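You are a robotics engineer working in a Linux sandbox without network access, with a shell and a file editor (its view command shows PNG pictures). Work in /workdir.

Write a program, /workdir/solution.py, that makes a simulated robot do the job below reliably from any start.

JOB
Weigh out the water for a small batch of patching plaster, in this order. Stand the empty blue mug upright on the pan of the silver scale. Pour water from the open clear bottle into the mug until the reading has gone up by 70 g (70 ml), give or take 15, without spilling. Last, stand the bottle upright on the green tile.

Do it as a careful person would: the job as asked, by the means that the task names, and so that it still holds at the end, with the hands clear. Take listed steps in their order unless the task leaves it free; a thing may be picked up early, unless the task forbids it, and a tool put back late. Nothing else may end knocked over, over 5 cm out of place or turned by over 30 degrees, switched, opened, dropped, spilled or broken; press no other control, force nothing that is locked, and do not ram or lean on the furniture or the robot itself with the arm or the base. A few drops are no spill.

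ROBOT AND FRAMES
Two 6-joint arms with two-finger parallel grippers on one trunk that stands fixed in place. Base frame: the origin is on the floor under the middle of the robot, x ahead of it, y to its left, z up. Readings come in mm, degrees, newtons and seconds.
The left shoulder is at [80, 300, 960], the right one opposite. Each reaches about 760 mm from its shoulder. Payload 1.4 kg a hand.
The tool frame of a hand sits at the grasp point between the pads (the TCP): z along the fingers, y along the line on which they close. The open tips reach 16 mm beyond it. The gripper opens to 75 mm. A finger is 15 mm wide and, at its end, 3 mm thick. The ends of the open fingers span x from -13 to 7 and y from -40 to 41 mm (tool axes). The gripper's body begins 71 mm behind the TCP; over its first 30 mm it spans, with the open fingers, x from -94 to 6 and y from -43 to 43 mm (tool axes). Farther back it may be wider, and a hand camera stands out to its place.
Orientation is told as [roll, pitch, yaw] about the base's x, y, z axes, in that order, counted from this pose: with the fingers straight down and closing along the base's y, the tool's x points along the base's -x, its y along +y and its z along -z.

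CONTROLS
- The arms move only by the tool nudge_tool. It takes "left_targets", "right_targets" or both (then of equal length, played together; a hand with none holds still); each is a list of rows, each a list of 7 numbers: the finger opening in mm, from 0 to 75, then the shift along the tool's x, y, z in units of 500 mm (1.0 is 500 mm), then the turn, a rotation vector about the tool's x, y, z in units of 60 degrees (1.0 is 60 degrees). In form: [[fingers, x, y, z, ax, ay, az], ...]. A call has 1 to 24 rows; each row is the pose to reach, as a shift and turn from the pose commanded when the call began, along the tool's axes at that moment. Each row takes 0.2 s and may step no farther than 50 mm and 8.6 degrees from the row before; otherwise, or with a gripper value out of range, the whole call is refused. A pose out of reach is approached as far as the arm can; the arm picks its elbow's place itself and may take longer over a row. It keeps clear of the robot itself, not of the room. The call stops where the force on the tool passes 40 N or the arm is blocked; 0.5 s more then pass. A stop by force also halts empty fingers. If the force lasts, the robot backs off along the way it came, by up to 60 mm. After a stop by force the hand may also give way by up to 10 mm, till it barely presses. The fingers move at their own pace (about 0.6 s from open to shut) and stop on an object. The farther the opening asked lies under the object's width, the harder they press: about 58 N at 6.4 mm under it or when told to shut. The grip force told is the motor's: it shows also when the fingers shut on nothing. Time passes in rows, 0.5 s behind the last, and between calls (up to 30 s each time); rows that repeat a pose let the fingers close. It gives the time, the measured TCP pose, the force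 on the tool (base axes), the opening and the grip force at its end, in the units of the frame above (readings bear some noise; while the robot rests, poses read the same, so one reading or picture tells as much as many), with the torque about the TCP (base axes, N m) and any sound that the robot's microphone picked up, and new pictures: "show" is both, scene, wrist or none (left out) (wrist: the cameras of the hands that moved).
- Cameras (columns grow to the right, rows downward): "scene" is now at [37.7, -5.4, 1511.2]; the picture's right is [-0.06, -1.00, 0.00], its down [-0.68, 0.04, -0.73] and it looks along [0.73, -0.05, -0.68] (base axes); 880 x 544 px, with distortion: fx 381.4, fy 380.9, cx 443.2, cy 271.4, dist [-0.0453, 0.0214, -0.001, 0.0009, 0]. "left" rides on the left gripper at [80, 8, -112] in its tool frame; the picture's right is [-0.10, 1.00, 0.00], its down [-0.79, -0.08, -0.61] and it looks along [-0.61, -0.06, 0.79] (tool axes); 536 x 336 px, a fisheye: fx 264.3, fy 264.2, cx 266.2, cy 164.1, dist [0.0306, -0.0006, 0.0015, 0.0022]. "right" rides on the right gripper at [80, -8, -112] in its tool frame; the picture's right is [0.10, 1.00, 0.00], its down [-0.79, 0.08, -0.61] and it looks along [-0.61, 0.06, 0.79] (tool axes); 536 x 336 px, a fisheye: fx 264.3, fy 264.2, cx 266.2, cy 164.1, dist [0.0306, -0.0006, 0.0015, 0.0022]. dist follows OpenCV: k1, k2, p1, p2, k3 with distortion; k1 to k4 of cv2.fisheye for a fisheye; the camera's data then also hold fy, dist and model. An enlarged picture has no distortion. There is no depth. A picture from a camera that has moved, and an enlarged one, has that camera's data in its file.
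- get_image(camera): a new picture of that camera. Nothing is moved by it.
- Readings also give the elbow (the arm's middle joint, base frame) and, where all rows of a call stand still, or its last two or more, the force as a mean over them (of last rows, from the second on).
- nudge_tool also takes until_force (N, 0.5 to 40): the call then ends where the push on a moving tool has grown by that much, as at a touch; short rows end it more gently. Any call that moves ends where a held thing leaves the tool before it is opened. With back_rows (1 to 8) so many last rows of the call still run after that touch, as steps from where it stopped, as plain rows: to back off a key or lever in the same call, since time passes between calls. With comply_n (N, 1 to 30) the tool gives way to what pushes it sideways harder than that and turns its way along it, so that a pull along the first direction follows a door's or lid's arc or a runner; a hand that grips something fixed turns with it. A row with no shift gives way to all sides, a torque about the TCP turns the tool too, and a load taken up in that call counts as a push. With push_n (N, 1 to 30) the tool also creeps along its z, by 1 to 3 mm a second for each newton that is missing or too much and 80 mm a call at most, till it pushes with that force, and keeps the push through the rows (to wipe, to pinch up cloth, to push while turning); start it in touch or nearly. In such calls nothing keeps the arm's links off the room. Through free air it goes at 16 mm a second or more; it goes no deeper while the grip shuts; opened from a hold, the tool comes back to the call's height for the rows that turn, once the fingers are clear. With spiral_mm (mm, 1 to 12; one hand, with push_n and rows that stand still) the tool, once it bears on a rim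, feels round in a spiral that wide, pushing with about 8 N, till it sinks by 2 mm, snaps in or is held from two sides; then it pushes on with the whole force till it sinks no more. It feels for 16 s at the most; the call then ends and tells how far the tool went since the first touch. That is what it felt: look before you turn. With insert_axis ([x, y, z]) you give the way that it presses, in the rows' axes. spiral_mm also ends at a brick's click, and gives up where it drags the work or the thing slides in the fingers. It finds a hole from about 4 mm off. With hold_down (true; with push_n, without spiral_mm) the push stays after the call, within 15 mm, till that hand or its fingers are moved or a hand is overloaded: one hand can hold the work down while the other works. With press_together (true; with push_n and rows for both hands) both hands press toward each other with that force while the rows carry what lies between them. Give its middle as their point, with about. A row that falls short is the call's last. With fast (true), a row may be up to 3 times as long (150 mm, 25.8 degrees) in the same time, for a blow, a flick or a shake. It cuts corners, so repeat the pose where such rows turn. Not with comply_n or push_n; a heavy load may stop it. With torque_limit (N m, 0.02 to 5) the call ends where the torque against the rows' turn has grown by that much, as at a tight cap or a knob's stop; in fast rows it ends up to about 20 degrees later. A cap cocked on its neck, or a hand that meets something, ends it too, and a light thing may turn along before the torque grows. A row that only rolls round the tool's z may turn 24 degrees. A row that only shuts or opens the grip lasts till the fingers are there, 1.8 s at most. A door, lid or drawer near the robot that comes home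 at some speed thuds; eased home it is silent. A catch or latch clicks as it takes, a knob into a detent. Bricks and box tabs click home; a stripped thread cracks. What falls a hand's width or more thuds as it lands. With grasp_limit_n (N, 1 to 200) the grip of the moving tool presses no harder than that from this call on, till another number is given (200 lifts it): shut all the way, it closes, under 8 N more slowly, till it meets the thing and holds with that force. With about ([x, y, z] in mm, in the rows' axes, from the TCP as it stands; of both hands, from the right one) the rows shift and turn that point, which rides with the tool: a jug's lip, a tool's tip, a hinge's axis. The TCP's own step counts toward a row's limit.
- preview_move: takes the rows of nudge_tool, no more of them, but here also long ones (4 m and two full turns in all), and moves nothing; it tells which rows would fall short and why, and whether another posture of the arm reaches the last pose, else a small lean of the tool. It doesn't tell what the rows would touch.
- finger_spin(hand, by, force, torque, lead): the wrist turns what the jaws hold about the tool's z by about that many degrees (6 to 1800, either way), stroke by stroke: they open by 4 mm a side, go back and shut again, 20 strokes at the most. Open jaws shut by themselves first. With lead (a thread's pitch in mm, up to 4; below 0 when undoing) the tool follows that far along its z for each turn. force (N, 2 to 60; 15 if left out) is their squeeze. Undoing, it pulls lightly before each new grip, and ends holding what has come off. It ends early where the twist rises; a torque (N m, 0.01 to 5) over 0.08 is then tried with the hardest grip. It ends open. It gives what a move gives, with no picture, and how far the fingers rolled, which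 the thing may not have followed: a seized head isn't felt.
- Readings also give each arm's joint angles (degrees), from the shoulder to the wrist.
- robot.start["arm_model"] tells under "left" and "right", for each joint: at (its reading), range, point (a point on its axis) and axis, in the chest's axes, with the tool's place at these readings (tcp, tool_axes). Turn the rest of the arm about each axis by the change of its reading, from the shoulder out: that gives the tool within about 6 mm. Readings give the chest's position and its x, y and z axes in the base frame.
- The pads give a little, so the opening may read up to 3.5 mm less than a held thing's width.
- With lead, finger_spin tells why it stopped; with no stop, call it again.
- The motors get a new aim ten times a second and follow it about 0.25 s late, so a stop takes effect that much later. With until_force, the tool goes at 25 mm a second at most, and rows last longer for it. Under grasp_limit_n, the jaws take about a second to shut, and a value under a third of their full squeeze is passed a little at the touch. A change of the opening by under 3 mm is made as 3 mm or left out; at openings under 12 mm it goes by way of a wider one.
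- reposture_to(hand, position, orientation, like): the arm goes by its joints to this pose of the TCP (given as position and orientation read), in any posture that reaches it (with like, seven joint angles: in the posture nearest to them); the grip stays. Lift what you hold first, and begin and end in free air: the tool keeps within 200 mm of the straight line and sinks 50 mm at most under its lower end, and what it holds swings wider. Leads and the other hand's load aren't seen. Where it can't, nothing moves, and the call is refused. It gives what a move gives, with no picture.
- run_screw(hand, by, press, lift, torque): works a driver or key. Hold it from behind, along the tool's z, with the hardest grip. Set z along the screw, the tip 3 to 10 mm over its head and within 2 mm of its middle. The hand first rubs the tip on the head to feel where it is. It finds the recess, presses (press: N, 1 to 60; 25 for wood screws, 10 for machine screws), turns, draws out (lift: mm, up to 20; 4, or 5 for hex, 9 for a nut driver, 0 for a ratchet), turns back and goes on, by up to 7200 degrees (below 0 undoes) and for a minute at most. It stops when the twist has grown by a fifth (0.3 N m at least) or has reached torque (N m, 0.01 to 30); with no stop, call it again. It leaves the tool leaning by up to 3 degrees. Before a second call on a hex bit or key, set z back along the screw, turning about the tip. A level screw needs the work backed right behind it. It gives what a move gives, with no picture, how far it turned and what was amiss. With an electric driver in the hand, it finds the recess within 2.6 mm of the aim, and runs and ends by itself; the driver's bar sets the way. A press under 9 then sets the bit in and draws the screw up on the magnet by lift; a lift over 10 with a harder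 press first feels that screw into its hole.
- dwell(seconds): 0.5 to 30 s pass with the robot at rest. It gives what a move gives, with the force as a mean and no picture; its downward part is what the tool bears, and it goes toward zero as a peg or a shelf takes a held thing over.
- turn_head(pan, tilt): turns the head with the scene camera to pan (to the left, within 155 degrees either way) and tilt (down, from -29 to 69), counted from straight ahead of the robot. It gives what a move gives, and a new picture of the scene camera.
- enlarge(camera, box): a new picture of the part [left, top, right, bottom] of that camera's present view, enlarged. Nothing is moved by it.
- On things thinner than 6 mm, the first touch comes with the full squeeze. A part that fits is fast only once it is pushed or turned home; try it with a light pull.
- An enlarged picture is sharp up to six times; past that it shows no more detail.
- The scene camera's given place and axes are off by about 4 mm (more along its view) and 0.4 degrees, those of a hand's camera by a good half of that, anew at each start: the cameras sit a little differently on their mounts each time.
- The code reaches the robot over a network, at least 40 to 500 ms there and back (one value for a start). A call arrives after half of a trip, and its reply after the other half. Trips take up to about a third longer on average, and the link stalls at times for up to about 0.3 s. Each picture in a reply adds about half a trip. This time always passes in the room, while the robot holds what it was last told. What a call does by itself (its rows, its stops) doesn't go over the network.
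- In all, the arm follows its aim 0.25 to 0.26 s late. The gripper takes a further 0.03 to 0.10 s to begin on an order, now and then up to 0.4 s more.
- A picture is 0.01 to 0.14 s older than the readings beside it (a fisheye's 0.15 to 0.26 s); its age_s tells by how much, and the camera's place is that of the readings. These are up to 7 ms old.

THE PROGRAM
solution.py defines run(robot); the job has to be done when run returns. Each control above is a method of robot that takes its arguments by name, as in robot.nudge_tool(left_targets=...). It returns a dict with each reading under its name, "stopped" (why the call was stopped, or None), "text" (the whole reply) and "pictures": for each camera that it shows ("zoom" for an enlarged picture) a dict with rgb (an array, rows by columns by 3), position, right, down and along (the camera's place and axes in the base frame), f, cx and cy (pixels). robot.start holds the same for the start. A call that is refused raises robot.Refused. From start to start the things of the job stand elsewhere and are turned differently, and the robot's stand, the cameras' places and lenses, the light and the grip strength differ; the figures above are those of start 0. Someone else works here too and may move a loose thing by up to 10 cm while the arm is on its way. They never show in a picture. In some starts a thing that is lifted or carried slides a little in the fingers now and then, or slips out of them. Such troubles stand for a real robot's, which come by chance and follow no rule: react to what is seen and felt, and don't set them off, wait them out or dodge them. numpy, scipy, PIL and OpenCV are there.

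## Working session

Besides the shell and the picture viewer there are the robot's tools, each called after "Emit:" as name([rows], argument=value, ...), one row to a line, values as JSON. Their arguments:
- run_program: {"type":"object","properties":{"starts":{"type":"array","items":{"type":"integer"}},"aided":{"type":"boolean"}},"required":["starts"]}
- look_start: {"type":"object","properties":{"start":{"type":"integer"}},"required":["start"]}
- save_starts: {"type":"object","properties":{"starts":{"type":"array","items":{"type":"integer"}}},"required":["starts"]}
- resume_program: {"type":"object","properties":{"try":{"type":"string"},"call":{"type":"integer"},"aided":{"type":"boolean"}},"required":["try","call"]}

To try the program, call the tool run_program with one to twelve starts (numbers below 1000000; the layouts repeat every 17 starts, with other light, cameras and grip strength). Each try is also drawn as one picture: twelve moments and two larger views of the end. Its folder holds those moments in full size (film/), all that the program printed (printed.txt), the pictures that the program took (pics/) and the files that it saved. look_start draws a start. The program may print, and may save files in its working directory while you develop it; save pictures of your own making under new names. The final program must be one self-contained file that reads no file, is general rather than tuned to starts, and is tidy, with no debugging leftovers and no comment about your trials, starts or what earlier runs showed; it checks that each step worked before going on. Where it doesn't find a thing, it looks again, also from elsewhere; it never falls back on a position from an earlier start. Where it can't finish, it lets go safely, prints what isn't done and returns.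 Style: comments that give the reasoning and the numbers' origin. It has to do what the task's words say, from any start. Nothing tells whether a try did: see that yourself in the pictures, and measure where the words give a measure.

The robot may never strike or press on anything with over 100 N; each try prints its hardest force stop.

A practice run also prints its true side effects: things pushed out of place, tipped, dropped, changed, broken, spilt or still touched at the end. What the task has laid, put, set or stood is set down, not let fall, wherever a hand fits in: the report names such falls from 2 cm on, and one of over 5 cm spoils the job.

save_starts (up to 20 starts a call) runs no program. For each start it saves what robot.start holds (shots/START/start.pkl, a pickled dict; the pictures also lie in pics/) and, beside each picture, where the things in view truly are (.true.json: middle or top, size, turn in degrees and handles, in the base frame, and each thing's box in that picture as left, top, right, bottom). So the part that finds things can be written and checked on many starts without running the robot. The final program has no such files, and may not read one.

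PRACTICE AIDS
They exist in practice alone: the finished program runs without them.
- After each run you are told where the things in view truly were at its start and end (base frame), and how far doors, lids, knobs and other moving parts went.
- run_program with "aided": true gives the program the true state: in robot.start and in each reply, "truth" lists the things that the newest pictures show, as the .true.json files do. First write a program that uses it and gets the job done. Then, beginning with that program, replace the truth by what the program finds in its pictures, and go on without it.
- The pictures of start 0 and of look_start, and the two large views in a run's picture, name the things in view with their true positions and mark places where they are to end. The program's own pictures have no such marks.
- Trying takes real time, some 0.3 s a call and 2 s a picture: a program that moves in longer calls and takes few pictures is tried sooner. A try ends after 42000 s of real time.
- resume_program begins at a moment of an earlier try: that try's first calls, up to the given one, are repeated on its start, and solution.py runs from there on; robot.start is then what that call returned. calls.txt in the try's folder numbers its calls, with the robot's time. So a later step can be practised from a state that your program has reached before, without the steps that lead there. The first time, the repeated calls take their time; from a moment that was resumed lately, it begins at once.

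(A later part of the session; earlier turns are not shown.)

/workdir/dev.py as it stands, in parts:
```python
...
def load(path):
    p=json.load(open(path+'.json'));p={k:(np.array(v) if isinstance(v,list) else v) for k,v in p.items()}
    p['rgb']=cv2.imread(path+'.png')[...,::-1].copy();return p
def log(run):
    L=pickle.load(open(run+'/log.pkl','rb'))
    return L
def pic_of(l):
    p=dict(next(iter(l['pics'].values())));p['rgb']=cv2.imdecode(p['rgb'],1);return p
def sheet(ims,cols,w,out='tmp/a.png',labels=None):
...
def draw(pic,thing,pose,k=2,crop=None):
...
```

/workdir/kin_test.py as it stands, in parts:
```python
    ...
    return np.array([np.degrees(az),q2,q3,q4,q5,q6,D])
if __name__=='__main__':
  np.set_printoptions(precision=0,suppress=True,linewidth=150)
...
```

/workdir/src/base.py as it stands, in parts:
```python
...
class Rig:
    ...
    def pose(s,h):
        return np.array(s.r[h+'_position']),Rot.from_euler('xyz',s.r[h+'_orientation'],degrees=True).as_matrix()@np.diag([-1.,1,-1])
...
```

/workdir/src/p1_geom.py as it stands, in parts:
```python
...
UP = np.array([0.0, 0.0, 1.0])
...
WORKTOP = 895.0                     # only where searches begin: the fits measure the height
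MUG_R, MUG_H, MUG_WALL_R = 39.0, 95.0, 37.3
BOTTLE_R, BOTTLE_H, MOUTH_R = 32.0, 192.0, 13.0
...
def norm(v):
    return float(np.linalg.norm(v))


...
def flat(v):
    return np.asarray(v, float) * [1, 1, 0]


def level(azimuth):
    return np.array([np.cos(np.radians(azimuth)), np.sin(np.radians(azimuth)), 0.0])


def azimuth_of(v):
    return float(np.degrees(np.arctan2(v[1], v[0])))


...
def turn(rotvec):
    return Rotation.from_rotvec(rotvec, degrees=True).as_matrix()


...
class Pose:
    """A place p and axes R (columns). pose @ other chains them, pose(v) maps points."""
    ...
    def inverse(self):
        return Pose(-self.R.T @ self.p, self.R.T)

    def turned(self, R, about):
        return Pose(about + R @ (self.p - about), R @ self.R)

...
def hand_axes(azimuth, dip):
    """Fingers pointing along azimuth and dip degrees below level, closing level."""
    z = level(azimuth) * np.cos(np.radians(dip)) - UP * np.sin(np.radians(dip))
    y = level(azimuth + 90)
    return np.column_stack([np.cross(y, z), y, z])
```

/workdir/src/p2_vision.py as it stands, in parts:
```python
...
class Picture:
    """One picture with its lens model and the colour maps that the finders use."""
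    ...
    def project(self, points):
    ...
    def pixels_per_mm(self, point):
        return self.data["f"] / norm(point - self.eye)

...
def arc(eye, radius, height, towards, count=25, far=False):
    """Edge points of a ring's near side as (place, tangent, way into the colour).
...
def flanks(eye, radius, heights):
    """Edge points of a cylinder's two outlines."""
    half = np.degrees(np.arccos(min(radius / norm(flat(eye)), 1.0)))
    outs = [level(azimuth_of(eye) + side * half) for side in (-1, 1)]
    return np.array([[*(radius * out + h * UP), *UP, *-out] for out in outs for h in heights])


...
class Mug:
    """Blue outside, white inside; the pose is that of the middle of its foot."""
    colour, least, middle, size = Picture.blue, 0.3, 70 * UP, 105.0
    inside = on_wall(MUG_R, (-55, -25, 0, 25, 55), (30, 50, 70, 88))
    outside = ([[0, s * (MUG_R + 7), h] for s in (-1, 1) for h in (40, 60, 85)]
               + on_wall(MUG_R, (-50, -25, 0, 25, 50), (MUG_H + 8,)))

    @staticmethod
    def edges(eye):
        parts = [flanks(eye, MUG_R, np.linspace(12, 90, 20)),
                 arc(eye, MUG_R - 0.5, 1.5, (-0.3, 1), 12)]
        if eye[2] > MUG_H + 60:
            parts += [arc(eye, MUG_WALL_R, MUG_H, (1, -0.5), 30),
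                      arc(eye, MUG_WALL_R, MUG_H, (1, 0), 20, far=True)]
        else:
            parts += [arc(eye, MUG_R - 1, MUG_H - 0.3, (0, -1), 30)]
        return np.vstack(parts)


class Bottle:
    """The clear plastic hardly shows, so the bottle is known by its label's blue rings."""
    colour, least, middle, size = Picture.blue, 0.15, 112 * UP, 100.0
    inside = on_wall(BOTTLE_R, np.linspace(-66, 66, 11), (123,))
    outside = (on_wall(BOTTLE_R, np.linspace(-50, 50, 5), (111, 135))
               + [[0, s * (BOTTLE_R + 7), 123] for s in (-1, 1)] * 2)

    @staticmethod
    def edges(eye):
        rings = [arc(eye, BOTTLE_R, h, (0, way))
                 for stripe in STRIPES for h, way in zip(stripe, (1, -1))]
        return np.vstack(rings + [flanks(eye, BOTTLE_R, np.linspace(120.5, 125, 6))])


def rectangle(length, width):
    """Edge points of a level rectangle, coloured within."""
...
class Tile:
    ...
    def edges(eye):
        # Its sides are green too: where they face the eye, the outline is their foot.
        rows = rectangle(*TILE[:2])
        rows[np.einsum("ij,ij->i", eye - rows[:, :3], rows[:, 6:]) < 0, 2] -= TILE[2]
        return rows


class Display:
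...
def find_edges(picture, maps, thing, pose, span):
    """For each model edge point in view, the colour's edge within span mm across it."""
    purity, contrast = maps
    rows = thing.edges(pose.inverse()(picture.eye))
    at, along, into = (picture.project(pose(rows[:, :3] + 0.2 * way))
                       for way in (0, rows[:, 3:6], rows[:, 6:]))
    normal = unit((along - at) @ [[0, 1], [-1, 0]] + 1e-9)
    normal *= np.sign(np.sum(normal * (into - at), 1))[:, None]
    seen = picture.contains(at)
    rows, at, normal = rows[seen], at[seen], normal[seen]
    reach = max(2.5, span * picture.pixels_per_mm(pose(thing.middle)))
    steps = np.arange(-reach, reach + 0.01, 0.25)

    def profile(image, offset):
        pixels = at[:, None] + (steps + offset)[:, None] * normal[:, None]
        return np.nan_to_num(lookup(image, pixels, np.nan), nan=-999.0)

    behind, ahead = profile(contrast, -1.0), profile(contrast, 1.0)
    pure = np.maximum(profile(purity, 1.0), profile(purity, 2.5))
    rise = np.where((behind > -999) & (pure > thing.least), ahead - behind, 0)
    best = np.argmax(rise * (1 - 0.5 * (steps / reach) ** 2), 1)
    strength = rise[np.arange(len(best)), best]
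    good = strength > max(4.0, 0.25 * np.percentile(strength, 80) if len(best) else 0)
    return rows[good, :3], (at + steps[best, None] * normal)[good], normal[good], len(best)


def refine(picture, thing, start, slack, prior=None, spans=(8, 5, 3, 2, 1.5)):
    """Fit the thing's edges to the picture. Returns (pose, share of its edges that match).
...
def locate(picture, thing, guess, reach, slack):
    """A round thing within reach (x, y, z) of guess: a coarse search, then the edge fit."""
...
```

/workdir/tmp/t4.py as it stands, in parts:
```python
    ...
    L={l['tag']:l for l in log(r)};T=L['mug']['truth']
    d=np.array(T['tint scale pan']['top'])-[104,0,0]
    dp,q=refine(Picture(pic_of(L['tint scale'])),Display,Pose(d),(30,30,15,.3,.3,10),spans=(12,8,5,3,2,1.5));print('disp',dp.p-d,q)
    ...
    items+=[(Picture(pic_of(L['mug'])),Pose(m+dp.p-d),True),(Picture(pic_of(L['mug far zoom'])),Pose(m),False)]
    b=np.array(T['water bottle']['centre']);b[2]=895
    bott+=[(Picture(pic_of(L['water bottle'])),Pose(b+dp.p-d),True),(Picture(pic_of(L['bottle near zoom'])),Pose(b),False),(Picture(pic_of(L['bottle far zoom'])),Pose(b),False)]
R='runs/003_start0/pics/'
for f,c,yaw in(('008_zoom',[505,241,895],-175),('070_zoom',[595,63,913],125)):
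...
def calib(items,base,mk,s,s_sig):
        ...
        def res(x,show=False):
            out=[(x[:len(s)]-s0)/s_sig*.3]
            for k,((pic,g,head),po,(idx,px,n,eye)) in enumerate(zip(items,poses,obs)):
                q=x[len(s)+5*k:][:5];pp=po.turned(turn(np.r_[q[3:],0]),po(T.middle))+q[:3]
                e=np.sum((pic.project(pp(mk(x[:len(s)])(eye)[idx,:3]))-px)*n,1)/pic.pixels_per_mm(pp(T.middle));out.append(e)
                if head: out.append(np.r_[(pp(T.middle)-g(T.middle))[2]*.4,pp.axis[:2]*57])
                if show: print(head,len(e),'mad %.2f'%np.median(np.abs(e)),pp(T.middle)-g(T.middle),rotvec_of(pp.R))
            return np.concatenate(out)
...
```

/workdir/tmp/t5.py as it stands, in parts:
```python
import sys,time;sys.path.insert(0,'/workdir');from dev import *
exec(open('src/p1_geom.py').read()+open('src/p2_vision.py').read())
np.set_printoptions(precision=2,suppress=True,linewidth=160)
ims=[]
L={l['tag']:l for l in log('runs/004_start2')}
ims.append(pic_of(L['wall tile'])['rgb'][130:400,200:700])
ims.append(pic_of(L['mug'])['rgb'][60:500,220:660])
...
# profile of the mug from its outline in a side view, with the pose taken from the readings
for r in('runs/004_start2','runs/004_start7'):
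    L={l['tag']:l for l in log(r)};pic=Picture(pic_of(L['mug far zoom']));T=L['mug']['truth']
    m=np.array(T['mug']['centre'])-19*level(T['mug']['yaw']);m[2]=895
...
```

View /workdir/tmp/a.png

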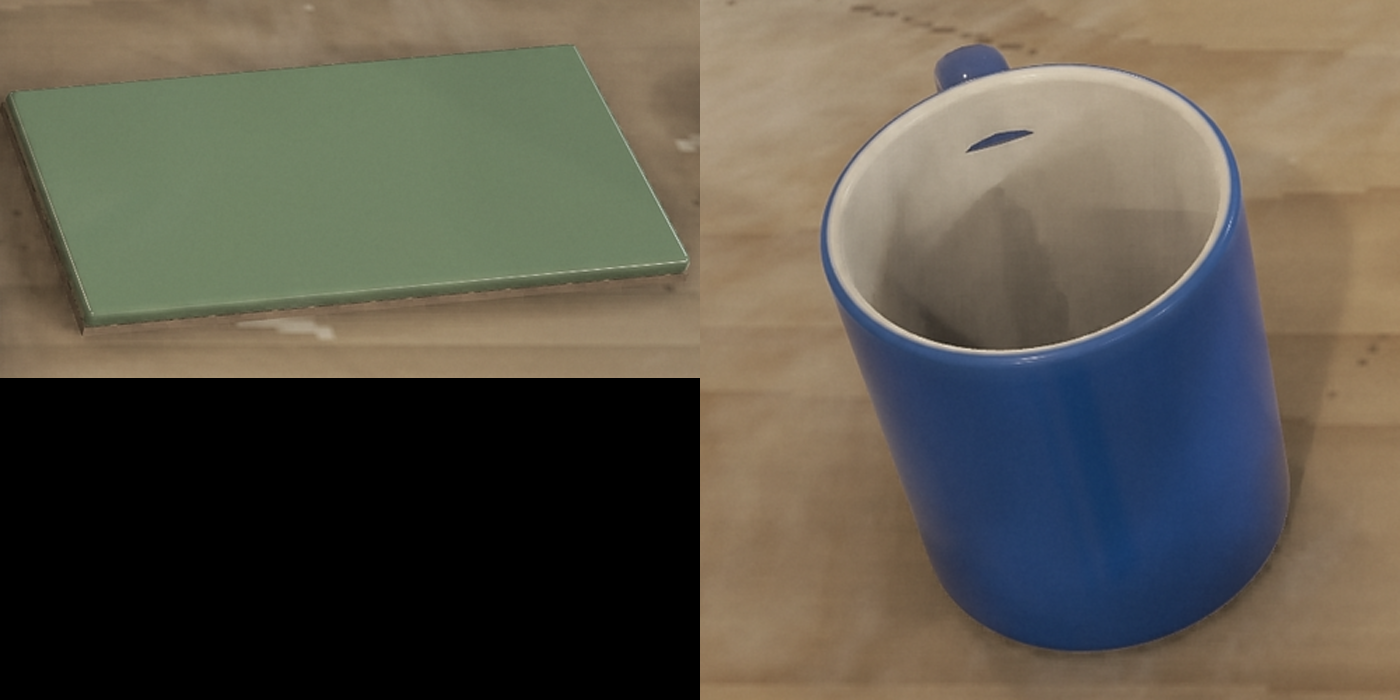

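```bash
cd /workdir; python3 - <<'E'
s=open('src/p2_vision.py').read()
s=s.replace("""    reach = max(2.5, span * picture.pixels_per_mm(pose(thing.middle)))
""","""    scale = picture.pixels_per_mm(pose(thing.middle))
    reach = max(2.5, span * scale)
""")
s=s.replace("""    pure = np.maximum(profile(purity, 1.0), profile(purity, 2.5))
""","""    pure = np.max([profile(purity, depth) for depth in (1.0, 2.5, 2 * scale)], 0)
""")
s=s.replace("Picture.blue, 0.3, 70 * UP","Picture.blue, 0.2, 70 * UP")
s=s.replace("max(4.0, 0.25 * np.percentile","max(4.0, 0.15 * np.percentile")
open('src/p2_vision.py','w').write(s)
E
cat > calib.py <<'E'
import sys,time;sys.path.insert(0,'/workdir');from dev import *
exec(open('src/p1_geom.py').read()+open('src/p2_vision.py').read())
np.set_printoptions(precision=2,suppress=True,linewidth=160)
from scipy.optimize import least_squares
def mugedges(s):
    def e(eye):
        parts=[flanks(eye,s[0]+(s[1]-s[0])*(h-10)/80,[h]) for h in np.linspace(10,90,20)]+[arc(eye,s[2],s[3],(-.3,1),12),arc(eye,s[4],s[5],(1,-.5),30)]
        if eye[2]>160: parts.append(arc(eye,s[4],s[5],(1,0),20,True))
        return np.vstack(parts)
    return e
def botedges(s):
    return lambda eye: np.vstack([arc(eye,s[0],h,(0,w)) for h,w in zip(s[1:],(1,-1,1,-1))]+[flanks(eye,s[0],np.linspace(120.5,125,6))])
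def tileedges(s):
    def e(eye):
        rows=rectangle(s[0],s[1]);rows[np.einsum("ij,ij->i", eye - rows[:, :3], rows[:, 6:]) < 0, 2] -= s[2];return rows
    return e
dispedges=lambda s:lambda eye:rectangle(s[0],s[1])+[s[2],0,0,0,0,0,0,0,0]
SH={Mug:(mugedges,[37.5,40,36.5,1.5,38.5,94.8],[3,3,3,2,3,.3]),Bottle:(botedges,[32.6,96.4,98.3,119.5,126.7],[1,3,3,3,3]),Tile:(tileedges,[152,76,4.5],[.5,.5,3]),Display:(dispedges,[24.5,60.8,0],[1,1,1])}
def truthpose(T,th):
    if th is Mug: m=np.array(T['mug']['centre'])-19*level(T['mug']['yaw']);m[2]=T['mug']['foot_top_z'][0];return Pose(m)
    if th is Bottle: return Pose(np.r_[T['water bottle']['centre'][:2],T['water bottle']['foot_top_z'][0]])
    if th is Tile: return Pose(np.array(T['wall tile']['centre'])+[0,0,4],turn(UP*T['wall tile']['yaw']))
    return Pose(np.array(T['tint scale pan']['top'])-[104,0,0])
def calib(items):
    # items: (pic, thing, truth pose, group); a group shares one camera error
    groups=sorted({i[3] for i in items});S={th:np.array(v[1],float) for th,v in SH.items()};poses=[]
    for pic,th,g,gr in items:
        th.edges=staticmethod(SH[th][0](S[th]));head=gr.startswith('H')
        poses.append(locate(pic,th,g,(15,15,0) if head else (30,30,30),(30,30,3,.3,.3,1) if head else (50,50,30,5,5,1))[0] if th in(Mug,Bottle) else refine(pic,th,g,(30,30,3,.3,.3,3),spans=(15,8,5,3,2))[0])
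    x=np.r_[np.concatenate(list(S.values())),np.zeros(6*len(groups)+2*len(items))];x0=x.copy();ns=sum(map(len,S.values()))
    sig=np.r_[np.concatenate([v[2] for v in SH.values()]),np.concatenate([[3,3,3,.3,.3,.3] if g[0]=='H' else [30,30,30,5,5,5] for g in groups]),np.full(2*len(items),.4)]
    def shp(x):
        o={};k=0
        for th in SH: o[th]=x[k:k+len(S[th])];k+=len(S[th])
        return o
    def po(x,k):
        pic,th,g,gr=items[k];q=x[ns+6*groups.index(gr):][:6]
        return (g+np.r_[x[ns+6*len(groups)+2*k:][:2],0]).turned(turn(q[3:]),pic.eye)+q[:3]
    for span in(3,2,1.5,1):
        obs=[]
        for (pic,th,g,gr),p in zip(items,poses):
            th.edges=staticmethod(SH[th][0](shp(x)[th]));eye=p.inverse()(pic.eye)
            P,px,n,c=find_edges(pic,th.colour(pic),th,p,span);allp=th.edges(eye)[:,:3]
            obs.append(([np.argmin(np.abs(allp-q).sum(1)) for q in P],px,n,eye))
        def res(x,show=False,soft=True):
            out=[(x-x0)/sig];s=shp(x)
            for k,((pic,th,g,gr),(idx,px,n,eye)) in enumerate(zip(items,obs)):
                pp=po(x,k);e=np.sum((pic.project(pp(SH[th][0](s[th])(eye)[idx,:3]))-px)*n,1)/pic.pixels_per_mm(pp(th.middle))
                if show: print(gr,th.__name__,len(e),'mad %.2f'%np.median(np.abs(e)))
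                out.append(np.sign(e)*np.sqrt(np.log1p((e/(span/4))**2))*.7 if soft else e)
            return np.concatenate(out)
        if span==3: x=least_squares(lambda x:res(x,soft=False),x,max_nfev=4).x
        x=least_squares(res,x,max_nfev=12).x;poses=[po(x,k) for k in range(len(items))]
    res(x,True)
    for th,s in shp(x).items(): print(th.__name__,s)
    for i,g in enumerate(groups): print(g,x[ns+6*i:][:6])
if __name__=='__main__':
    items=[]
    for r in('runs/004_start2','runs/004_start7','runs/003_start0'):
        L={l['tag']:l for l in log(r)};T=L['mug']['truth']
        for k,(tag,th) in enumerate((('mug',Mug),('water bottle',Bottle),('wall tile',Tile),('tint scale',Display))):
            items.append((Picture(pic_of(L[tag]) if '004' in r else load(r+'/pics/%03d_zoom'%(8+k))),th,truthpose(T,th),'H'+r))
        for tag,th in(('mug far zoom',Mug),('bottle near zoom',Bottle)):
            if tag in L: items.append((Picture(pic_of(L[tag])),th,truthpose(T,th),tag+r))
    calib(items)
E
time python3 calib.py
```

```text
Hruns/004_start2 Mug 68 mad 0.08
Hruns/004_start2 Bottle 89 mad 0.08
Hruns/004_start2 Tile 80 mad 0.08
Hruns/004_start2 Display 80 mad 0.09
mug far zoomruns/004_start2 Mug 54 mad 0.12
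bottle near zoomruns/004_start2 Bottle 70 mad 0.02
Hruns/004_start7 Mug 85 mad 0.09
Hruns/004_start7 Bottle 90 mad 0.08
Hruns/004_start7 Tile 80 mad 0.09
Hruns/004_start7 Display 80 mad 0.11
mug far zoomruns/004_start7 Mug 79 mad 0.07
bottle near zoomruns/004_start7 Bottle 63 mad 0.10
Hruns/003_start0 Mug 62 mad 0.12
Hruns/003_start0 Bottle 81 mad 0.01
Hruns/003_start0 Tile 80 mad 0.07
Hruns/003_start0 Display 80 mad 0.10
Mug [37.92 39.81 36.88  1.45 38.29 95.21]
Bottle [ 32.48  98.22 100.21 121.01 128.05]
Tile [150.8   75.16   3.87]
Display [24.06 60.15  0.14]
Hruns/003_start0 [-5.37 -1.83  5.94 -0.33 -0.26  0.19]
Hruns/004_start2 [ 1.41 -0.87  4.6   0.34 -0.13 -0.22]
Hruns/004_start7 [-0.5   3.19  4.44  0.07 -0.18  0.19]
bottle near zoomruns/004_start2 [ 0.47  0.21 -2.5   0.9  -0.4   0.01]
bottle near zoomruns/004_start7 [-4.31  4.74  6.32  0.34 -2.98  0.57]
mug far zoomruns/004_start2 [-1.64 -3.18 -2.13  1.11  0.47 -0.37]
mug far zoomruns/004_start7 [ 5.41 -4.35 -1.11  1.88  1.61 -0.75]
real	0m53.469s
user	0m55.510s
sys	0m0.268s
```

```bash
cd /workdir; python3 - <<'E'
s=open('src/p1_geom.py').read()
a=s.index("MUG_R, MUG_H");b=s.index("SCALE_H")
s=s[:a]+'''MUG_H, MUG_R, MUG_FOOT_R = 95.0, 40.0, 38.0   # it tapers from the rim to the foot
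MUG_WALL_R = 38.4                   # middle of the rim, where blue meets white
BOTTLE_R, BOTTLE_H, MOUTH_R = 32.5, 192.0, 13.0
STRIPES = ((97.5, 99.5), (120.4, 127.5))      # the label's two blue rings
TILE = (151.4, 75.5, 8.0)
DISPLAY = (24.2, 60.4)              # the scale's green window, flush with the pan
'''+s[b:]
open('src/p1_geom.py','w').write(s)
s=open('src/p2_vision.py').read()
s=s.replace("""        parts = [flanks(eye, MUG_R, np.linspace(12, 90, 20)),
                 arc(eye, MUG_R - 0.5, 1.5, (-0.3, 1), 12)]
        if eye[2] > MUG_H + 60:
            parts += [arc(eye, MUG_WALL_R, MUG_H, (1, -0.5), 30),
                      arc(eye, MUG_WALL_R, MUG_H, (1, 0), 20, far=True)]
        else:
            parts += [arc(eye, MUG_R - 1, MUG_H - 0.3, (0, -1), 30)]
""","""        parts = [flanks(eye, np.interp(h, (10, 90), (MUG_FOOT_R, MUG_R)), [h])
                 for h in np.linspace(10, 90, 20)]
        parts += [arc(eye, MUG_FOOT_R - 1, 1.5, (-0.3, 1), 12),
                  arc(eye, MUG_WALL_R, MUG_H, (1, -0.5) if eye[2] > MUG_H + 30 else (0, -1), 30)]
        if eye[2] > MUG_H + 60:
            parts.append(arc(eye, MUG_WALL_R, MUG_H, (1, 0), 10, far=True))
""")
s=s.replace("(123,))","(124,))").replace("7), 123]","7), 124]").replace("np.linspace(120.5, 125, 6)","np.linspace(121.5, 126.5, 6)")
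s=s.replace("""        # Its sides are green too: where they face the eye, the outline is their foot.""","""        # The glaze runs half way down the sides, which shows where they face the eye.""").replace("2] -= TILE[2]","2] -= TILE[2] / 2")
open('src/p2_vision.py','w').write(s)
E
cat > tmp/pourgeo.py <<'E'
import sys;sys.path.insert(0,'/workdir')
exec(open('src/p1_geom.py').read());from kin_test import ik
np.set_printoptions(precision=0,suppress=True,linewidth=160)
body=np.array([[x,y,z] for x in np.linspace(-94,6,6) for y in(-45,0,45) for z in(-71,-101)]+[[x,y,z] for y in(-40,40) for x,z in((7,16),(-13,16),(-50,-25),(6,-25))]+[[x,y,z] for x in(70,105) for y in(-25,10) for z in(-100,-140)]+[[-44+35*np.cos(a),35*np.sin(a),z] for a in np.linspace(0,6.28,9) for z in(-130,-170,-240)])
bot=np.array([[r*np.cos(a),r*np.sin(a),h] for r,h in((32.5,0),(32.5,70),(32.5,105),(32.5,135),(23,157),(13,178),(13,192)) for a in np.linspace(0,6.28,17)])
for pan in([667,50],[638,112],[488,6],[638,-85],[538,102]):
  rim=np.r_[pan,1008.]
  for delta in(0,20,35):
    az=azimuth_of(rim-[60,-300,0]);o=[]
    for da in(0,):
      alpha=az+5+da;H=Pose([0,0,90],hand_axes(alpha,20));phi=alpha+90-delta
      for th in(0,45,70,85,100):
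        Rt=turn(level(phi+90)*th);B=Pose([0,0,0],Rt);lip=B(UP*192+13*level(phi));sh=rim-12*level(phi)-lip
        pts=np.vstack([B(bot),(B@H)(body)])+sh;near=np.linalg.norm(flat(pts-rim),axis=1)<88
        need=max(rim[2]+12-pts[near,2].min(),938-pts[:,2].min());h=(B@H)+sh+UP*need
        q=ik('right',h.p,h.R);o.append('%d: lip+%d %s'%(th,need,None if q is None else q[[3,4,5,6]]))
    print(pan,delta,' | '.join(o))
E
python3 tmp/pourgeo.py
```

```text
left [array([ 192.4,   -1.1, -328.3]), array([-4.400e+01, -2.000e-01, -2.403e+02]), array([ -83.5,    0.2, -166.3]), array([ -43.9,    0. , -131. ])] 263.98577613197267 252.2924889884754
right [array([ 188.6,    0.6, -338. ]), array([-4.400e+01, -1.000e-01, -2.404e+02]), array([ -83.5,   -0.2, -166.4]), array([ -44. ,    0. , -131.1])] 264.0212491448368 252.2494400390217
[667, 50] 0 0: lip+204 None | 45: lip+111 [ 10.  -6. -45. 506.] | 70: lip+64 [-11. -11. -70. 487.] | 85: lip+47 [-21. -12. -85. 481.] | 100: lip+47 [ -27.  -12. -100.  479.]
[667, 50] 20 0: lip+204 None | 45: lip+113 None | 70: lip+59 None | 85: lip+38 [ 24. -33. -78. 512.] | 100: lip+31 [ 15. -40. -94. 510.]
[667, 50] 35 0: lip+204 None | 45: lip+112 None | 70: lip+60 None | 85: lip+36 None | 100: lip+21 None
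[638, 112] 0 0: lip+204 None | 45: lip+111 [ 17.  -6. -45. 515.] | 70: lip+64 [ -8. -11. -70. 496.] | 85: lip+47 [-18. -12. -85. 490.] | 100: lip+47 [ -24.  -12. -100.  488.]
[638, 112] 20 0: lip+204 None | 45: lip+113 None | 70: lip+60 None | 85: lip+38 None | 100: lip+31 None
[638, 112] 35 0: lip+204 None | 45: lip+111 None | 70: lip+59 None | 85: lip+36 None | 100: lip+21 None
[488, 6] 0 0: lip+204 [ 10.  10.  -4. 406.] | 45: lip+111 [-17.  -4. -46. 350.] | 70: lip+64 [-36.  -9. -70. 323.] | 85: lip+47 [-46. -11. -85. 314.] | 100: lip+47 [ -52.  -11. -100.  311.]
[488, 6] 20 0: lip+204 [  9.  10.  -4. 400.] | 45: lip+113 [ 10. -11. -43. 381.] | 70: lip+60 [  0. -26. -64. 362.] | 85: lip+38 [ -7. -34. -78. 354.] | 100: lip+31 [-14. -41. -93. 350.]
[488, 6] 35 0: lip+204 [  9.  10.  -4. 395.] | 45: lip+111 [ 29. -14. -36. 411.] | 70: lip+59 [ 33. -32. -50. 415.] | 85: lip+36 [ 35. -43. -58. 421.] | 100: lip+21 [ 37. -54. -66. 429.]
[638, -85] 0 0: lip+204 [ 18.   9.  -3. 477.] | 45: lip+112 [ -9.  -5. -46. 429.] | 70: lip+64 [-27. -10. -70. 407.] | 85: lip+47 [-36. -11. -85. 400.] | 100: lip+47 [ -43.  -12. -100.  398.]
[638, -85] 20 0: lip+204 [ 17.   9.  -3. 470.] | 45: lip+113 [ 17. -12. -42. 456.] | 70: lip+59 [  9. -26. -64. 441.] | 85: lip+38 [  2. -34. -78. 434.] | 100: lip+31 [ -6. -41. -94. 431.]
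[638, -85] 35 0: lip+204 [ 16.   9.  -3. 465.] | 45: lip+111 [ 39. -14. -36. 483.] | 70: lip+59 [ 45. -32. -51. 490.] | 85: lip+35 [ 49. -42. -59. 497.] | 100: lip+20 [ 52. -53. -68. 506.]
[538, 102] 0 0: lip+204 [ 20.   9.  -3. 483.] | 45: lip+112 [ -8.  -5. -46. 436.] | 70: lip+64 [-26. -10. -70. 415.] | 85: lip+47 [-35. -11. -85. 407.] | 100: lip+47 [ -42.  -12. -100.  405.]
[538, 102] 20 0: lip+204 [ 18.   9.  -3. 476.] | 45: lip+113 [ 19. -12. -42. 462.] | 70: lip+60 [ 10. -26. -64. 448.] | 85: lip+38 [  3. -34. -78. 441.] | 100: lip+31 [ -5. -41. -94. 438.]
[538, 102] 35 0: lip+204 [ 17.   9.  -3. 471.] | 45: lip+111 [ 41. -14. -36. 489.] | 70: lip+59 [ 47. -32. -51. 497.] | 85: lip+35 [ 51. -42. -59. 504.] | 100: lip+20 [ 57. -53. -68. 512.]
```

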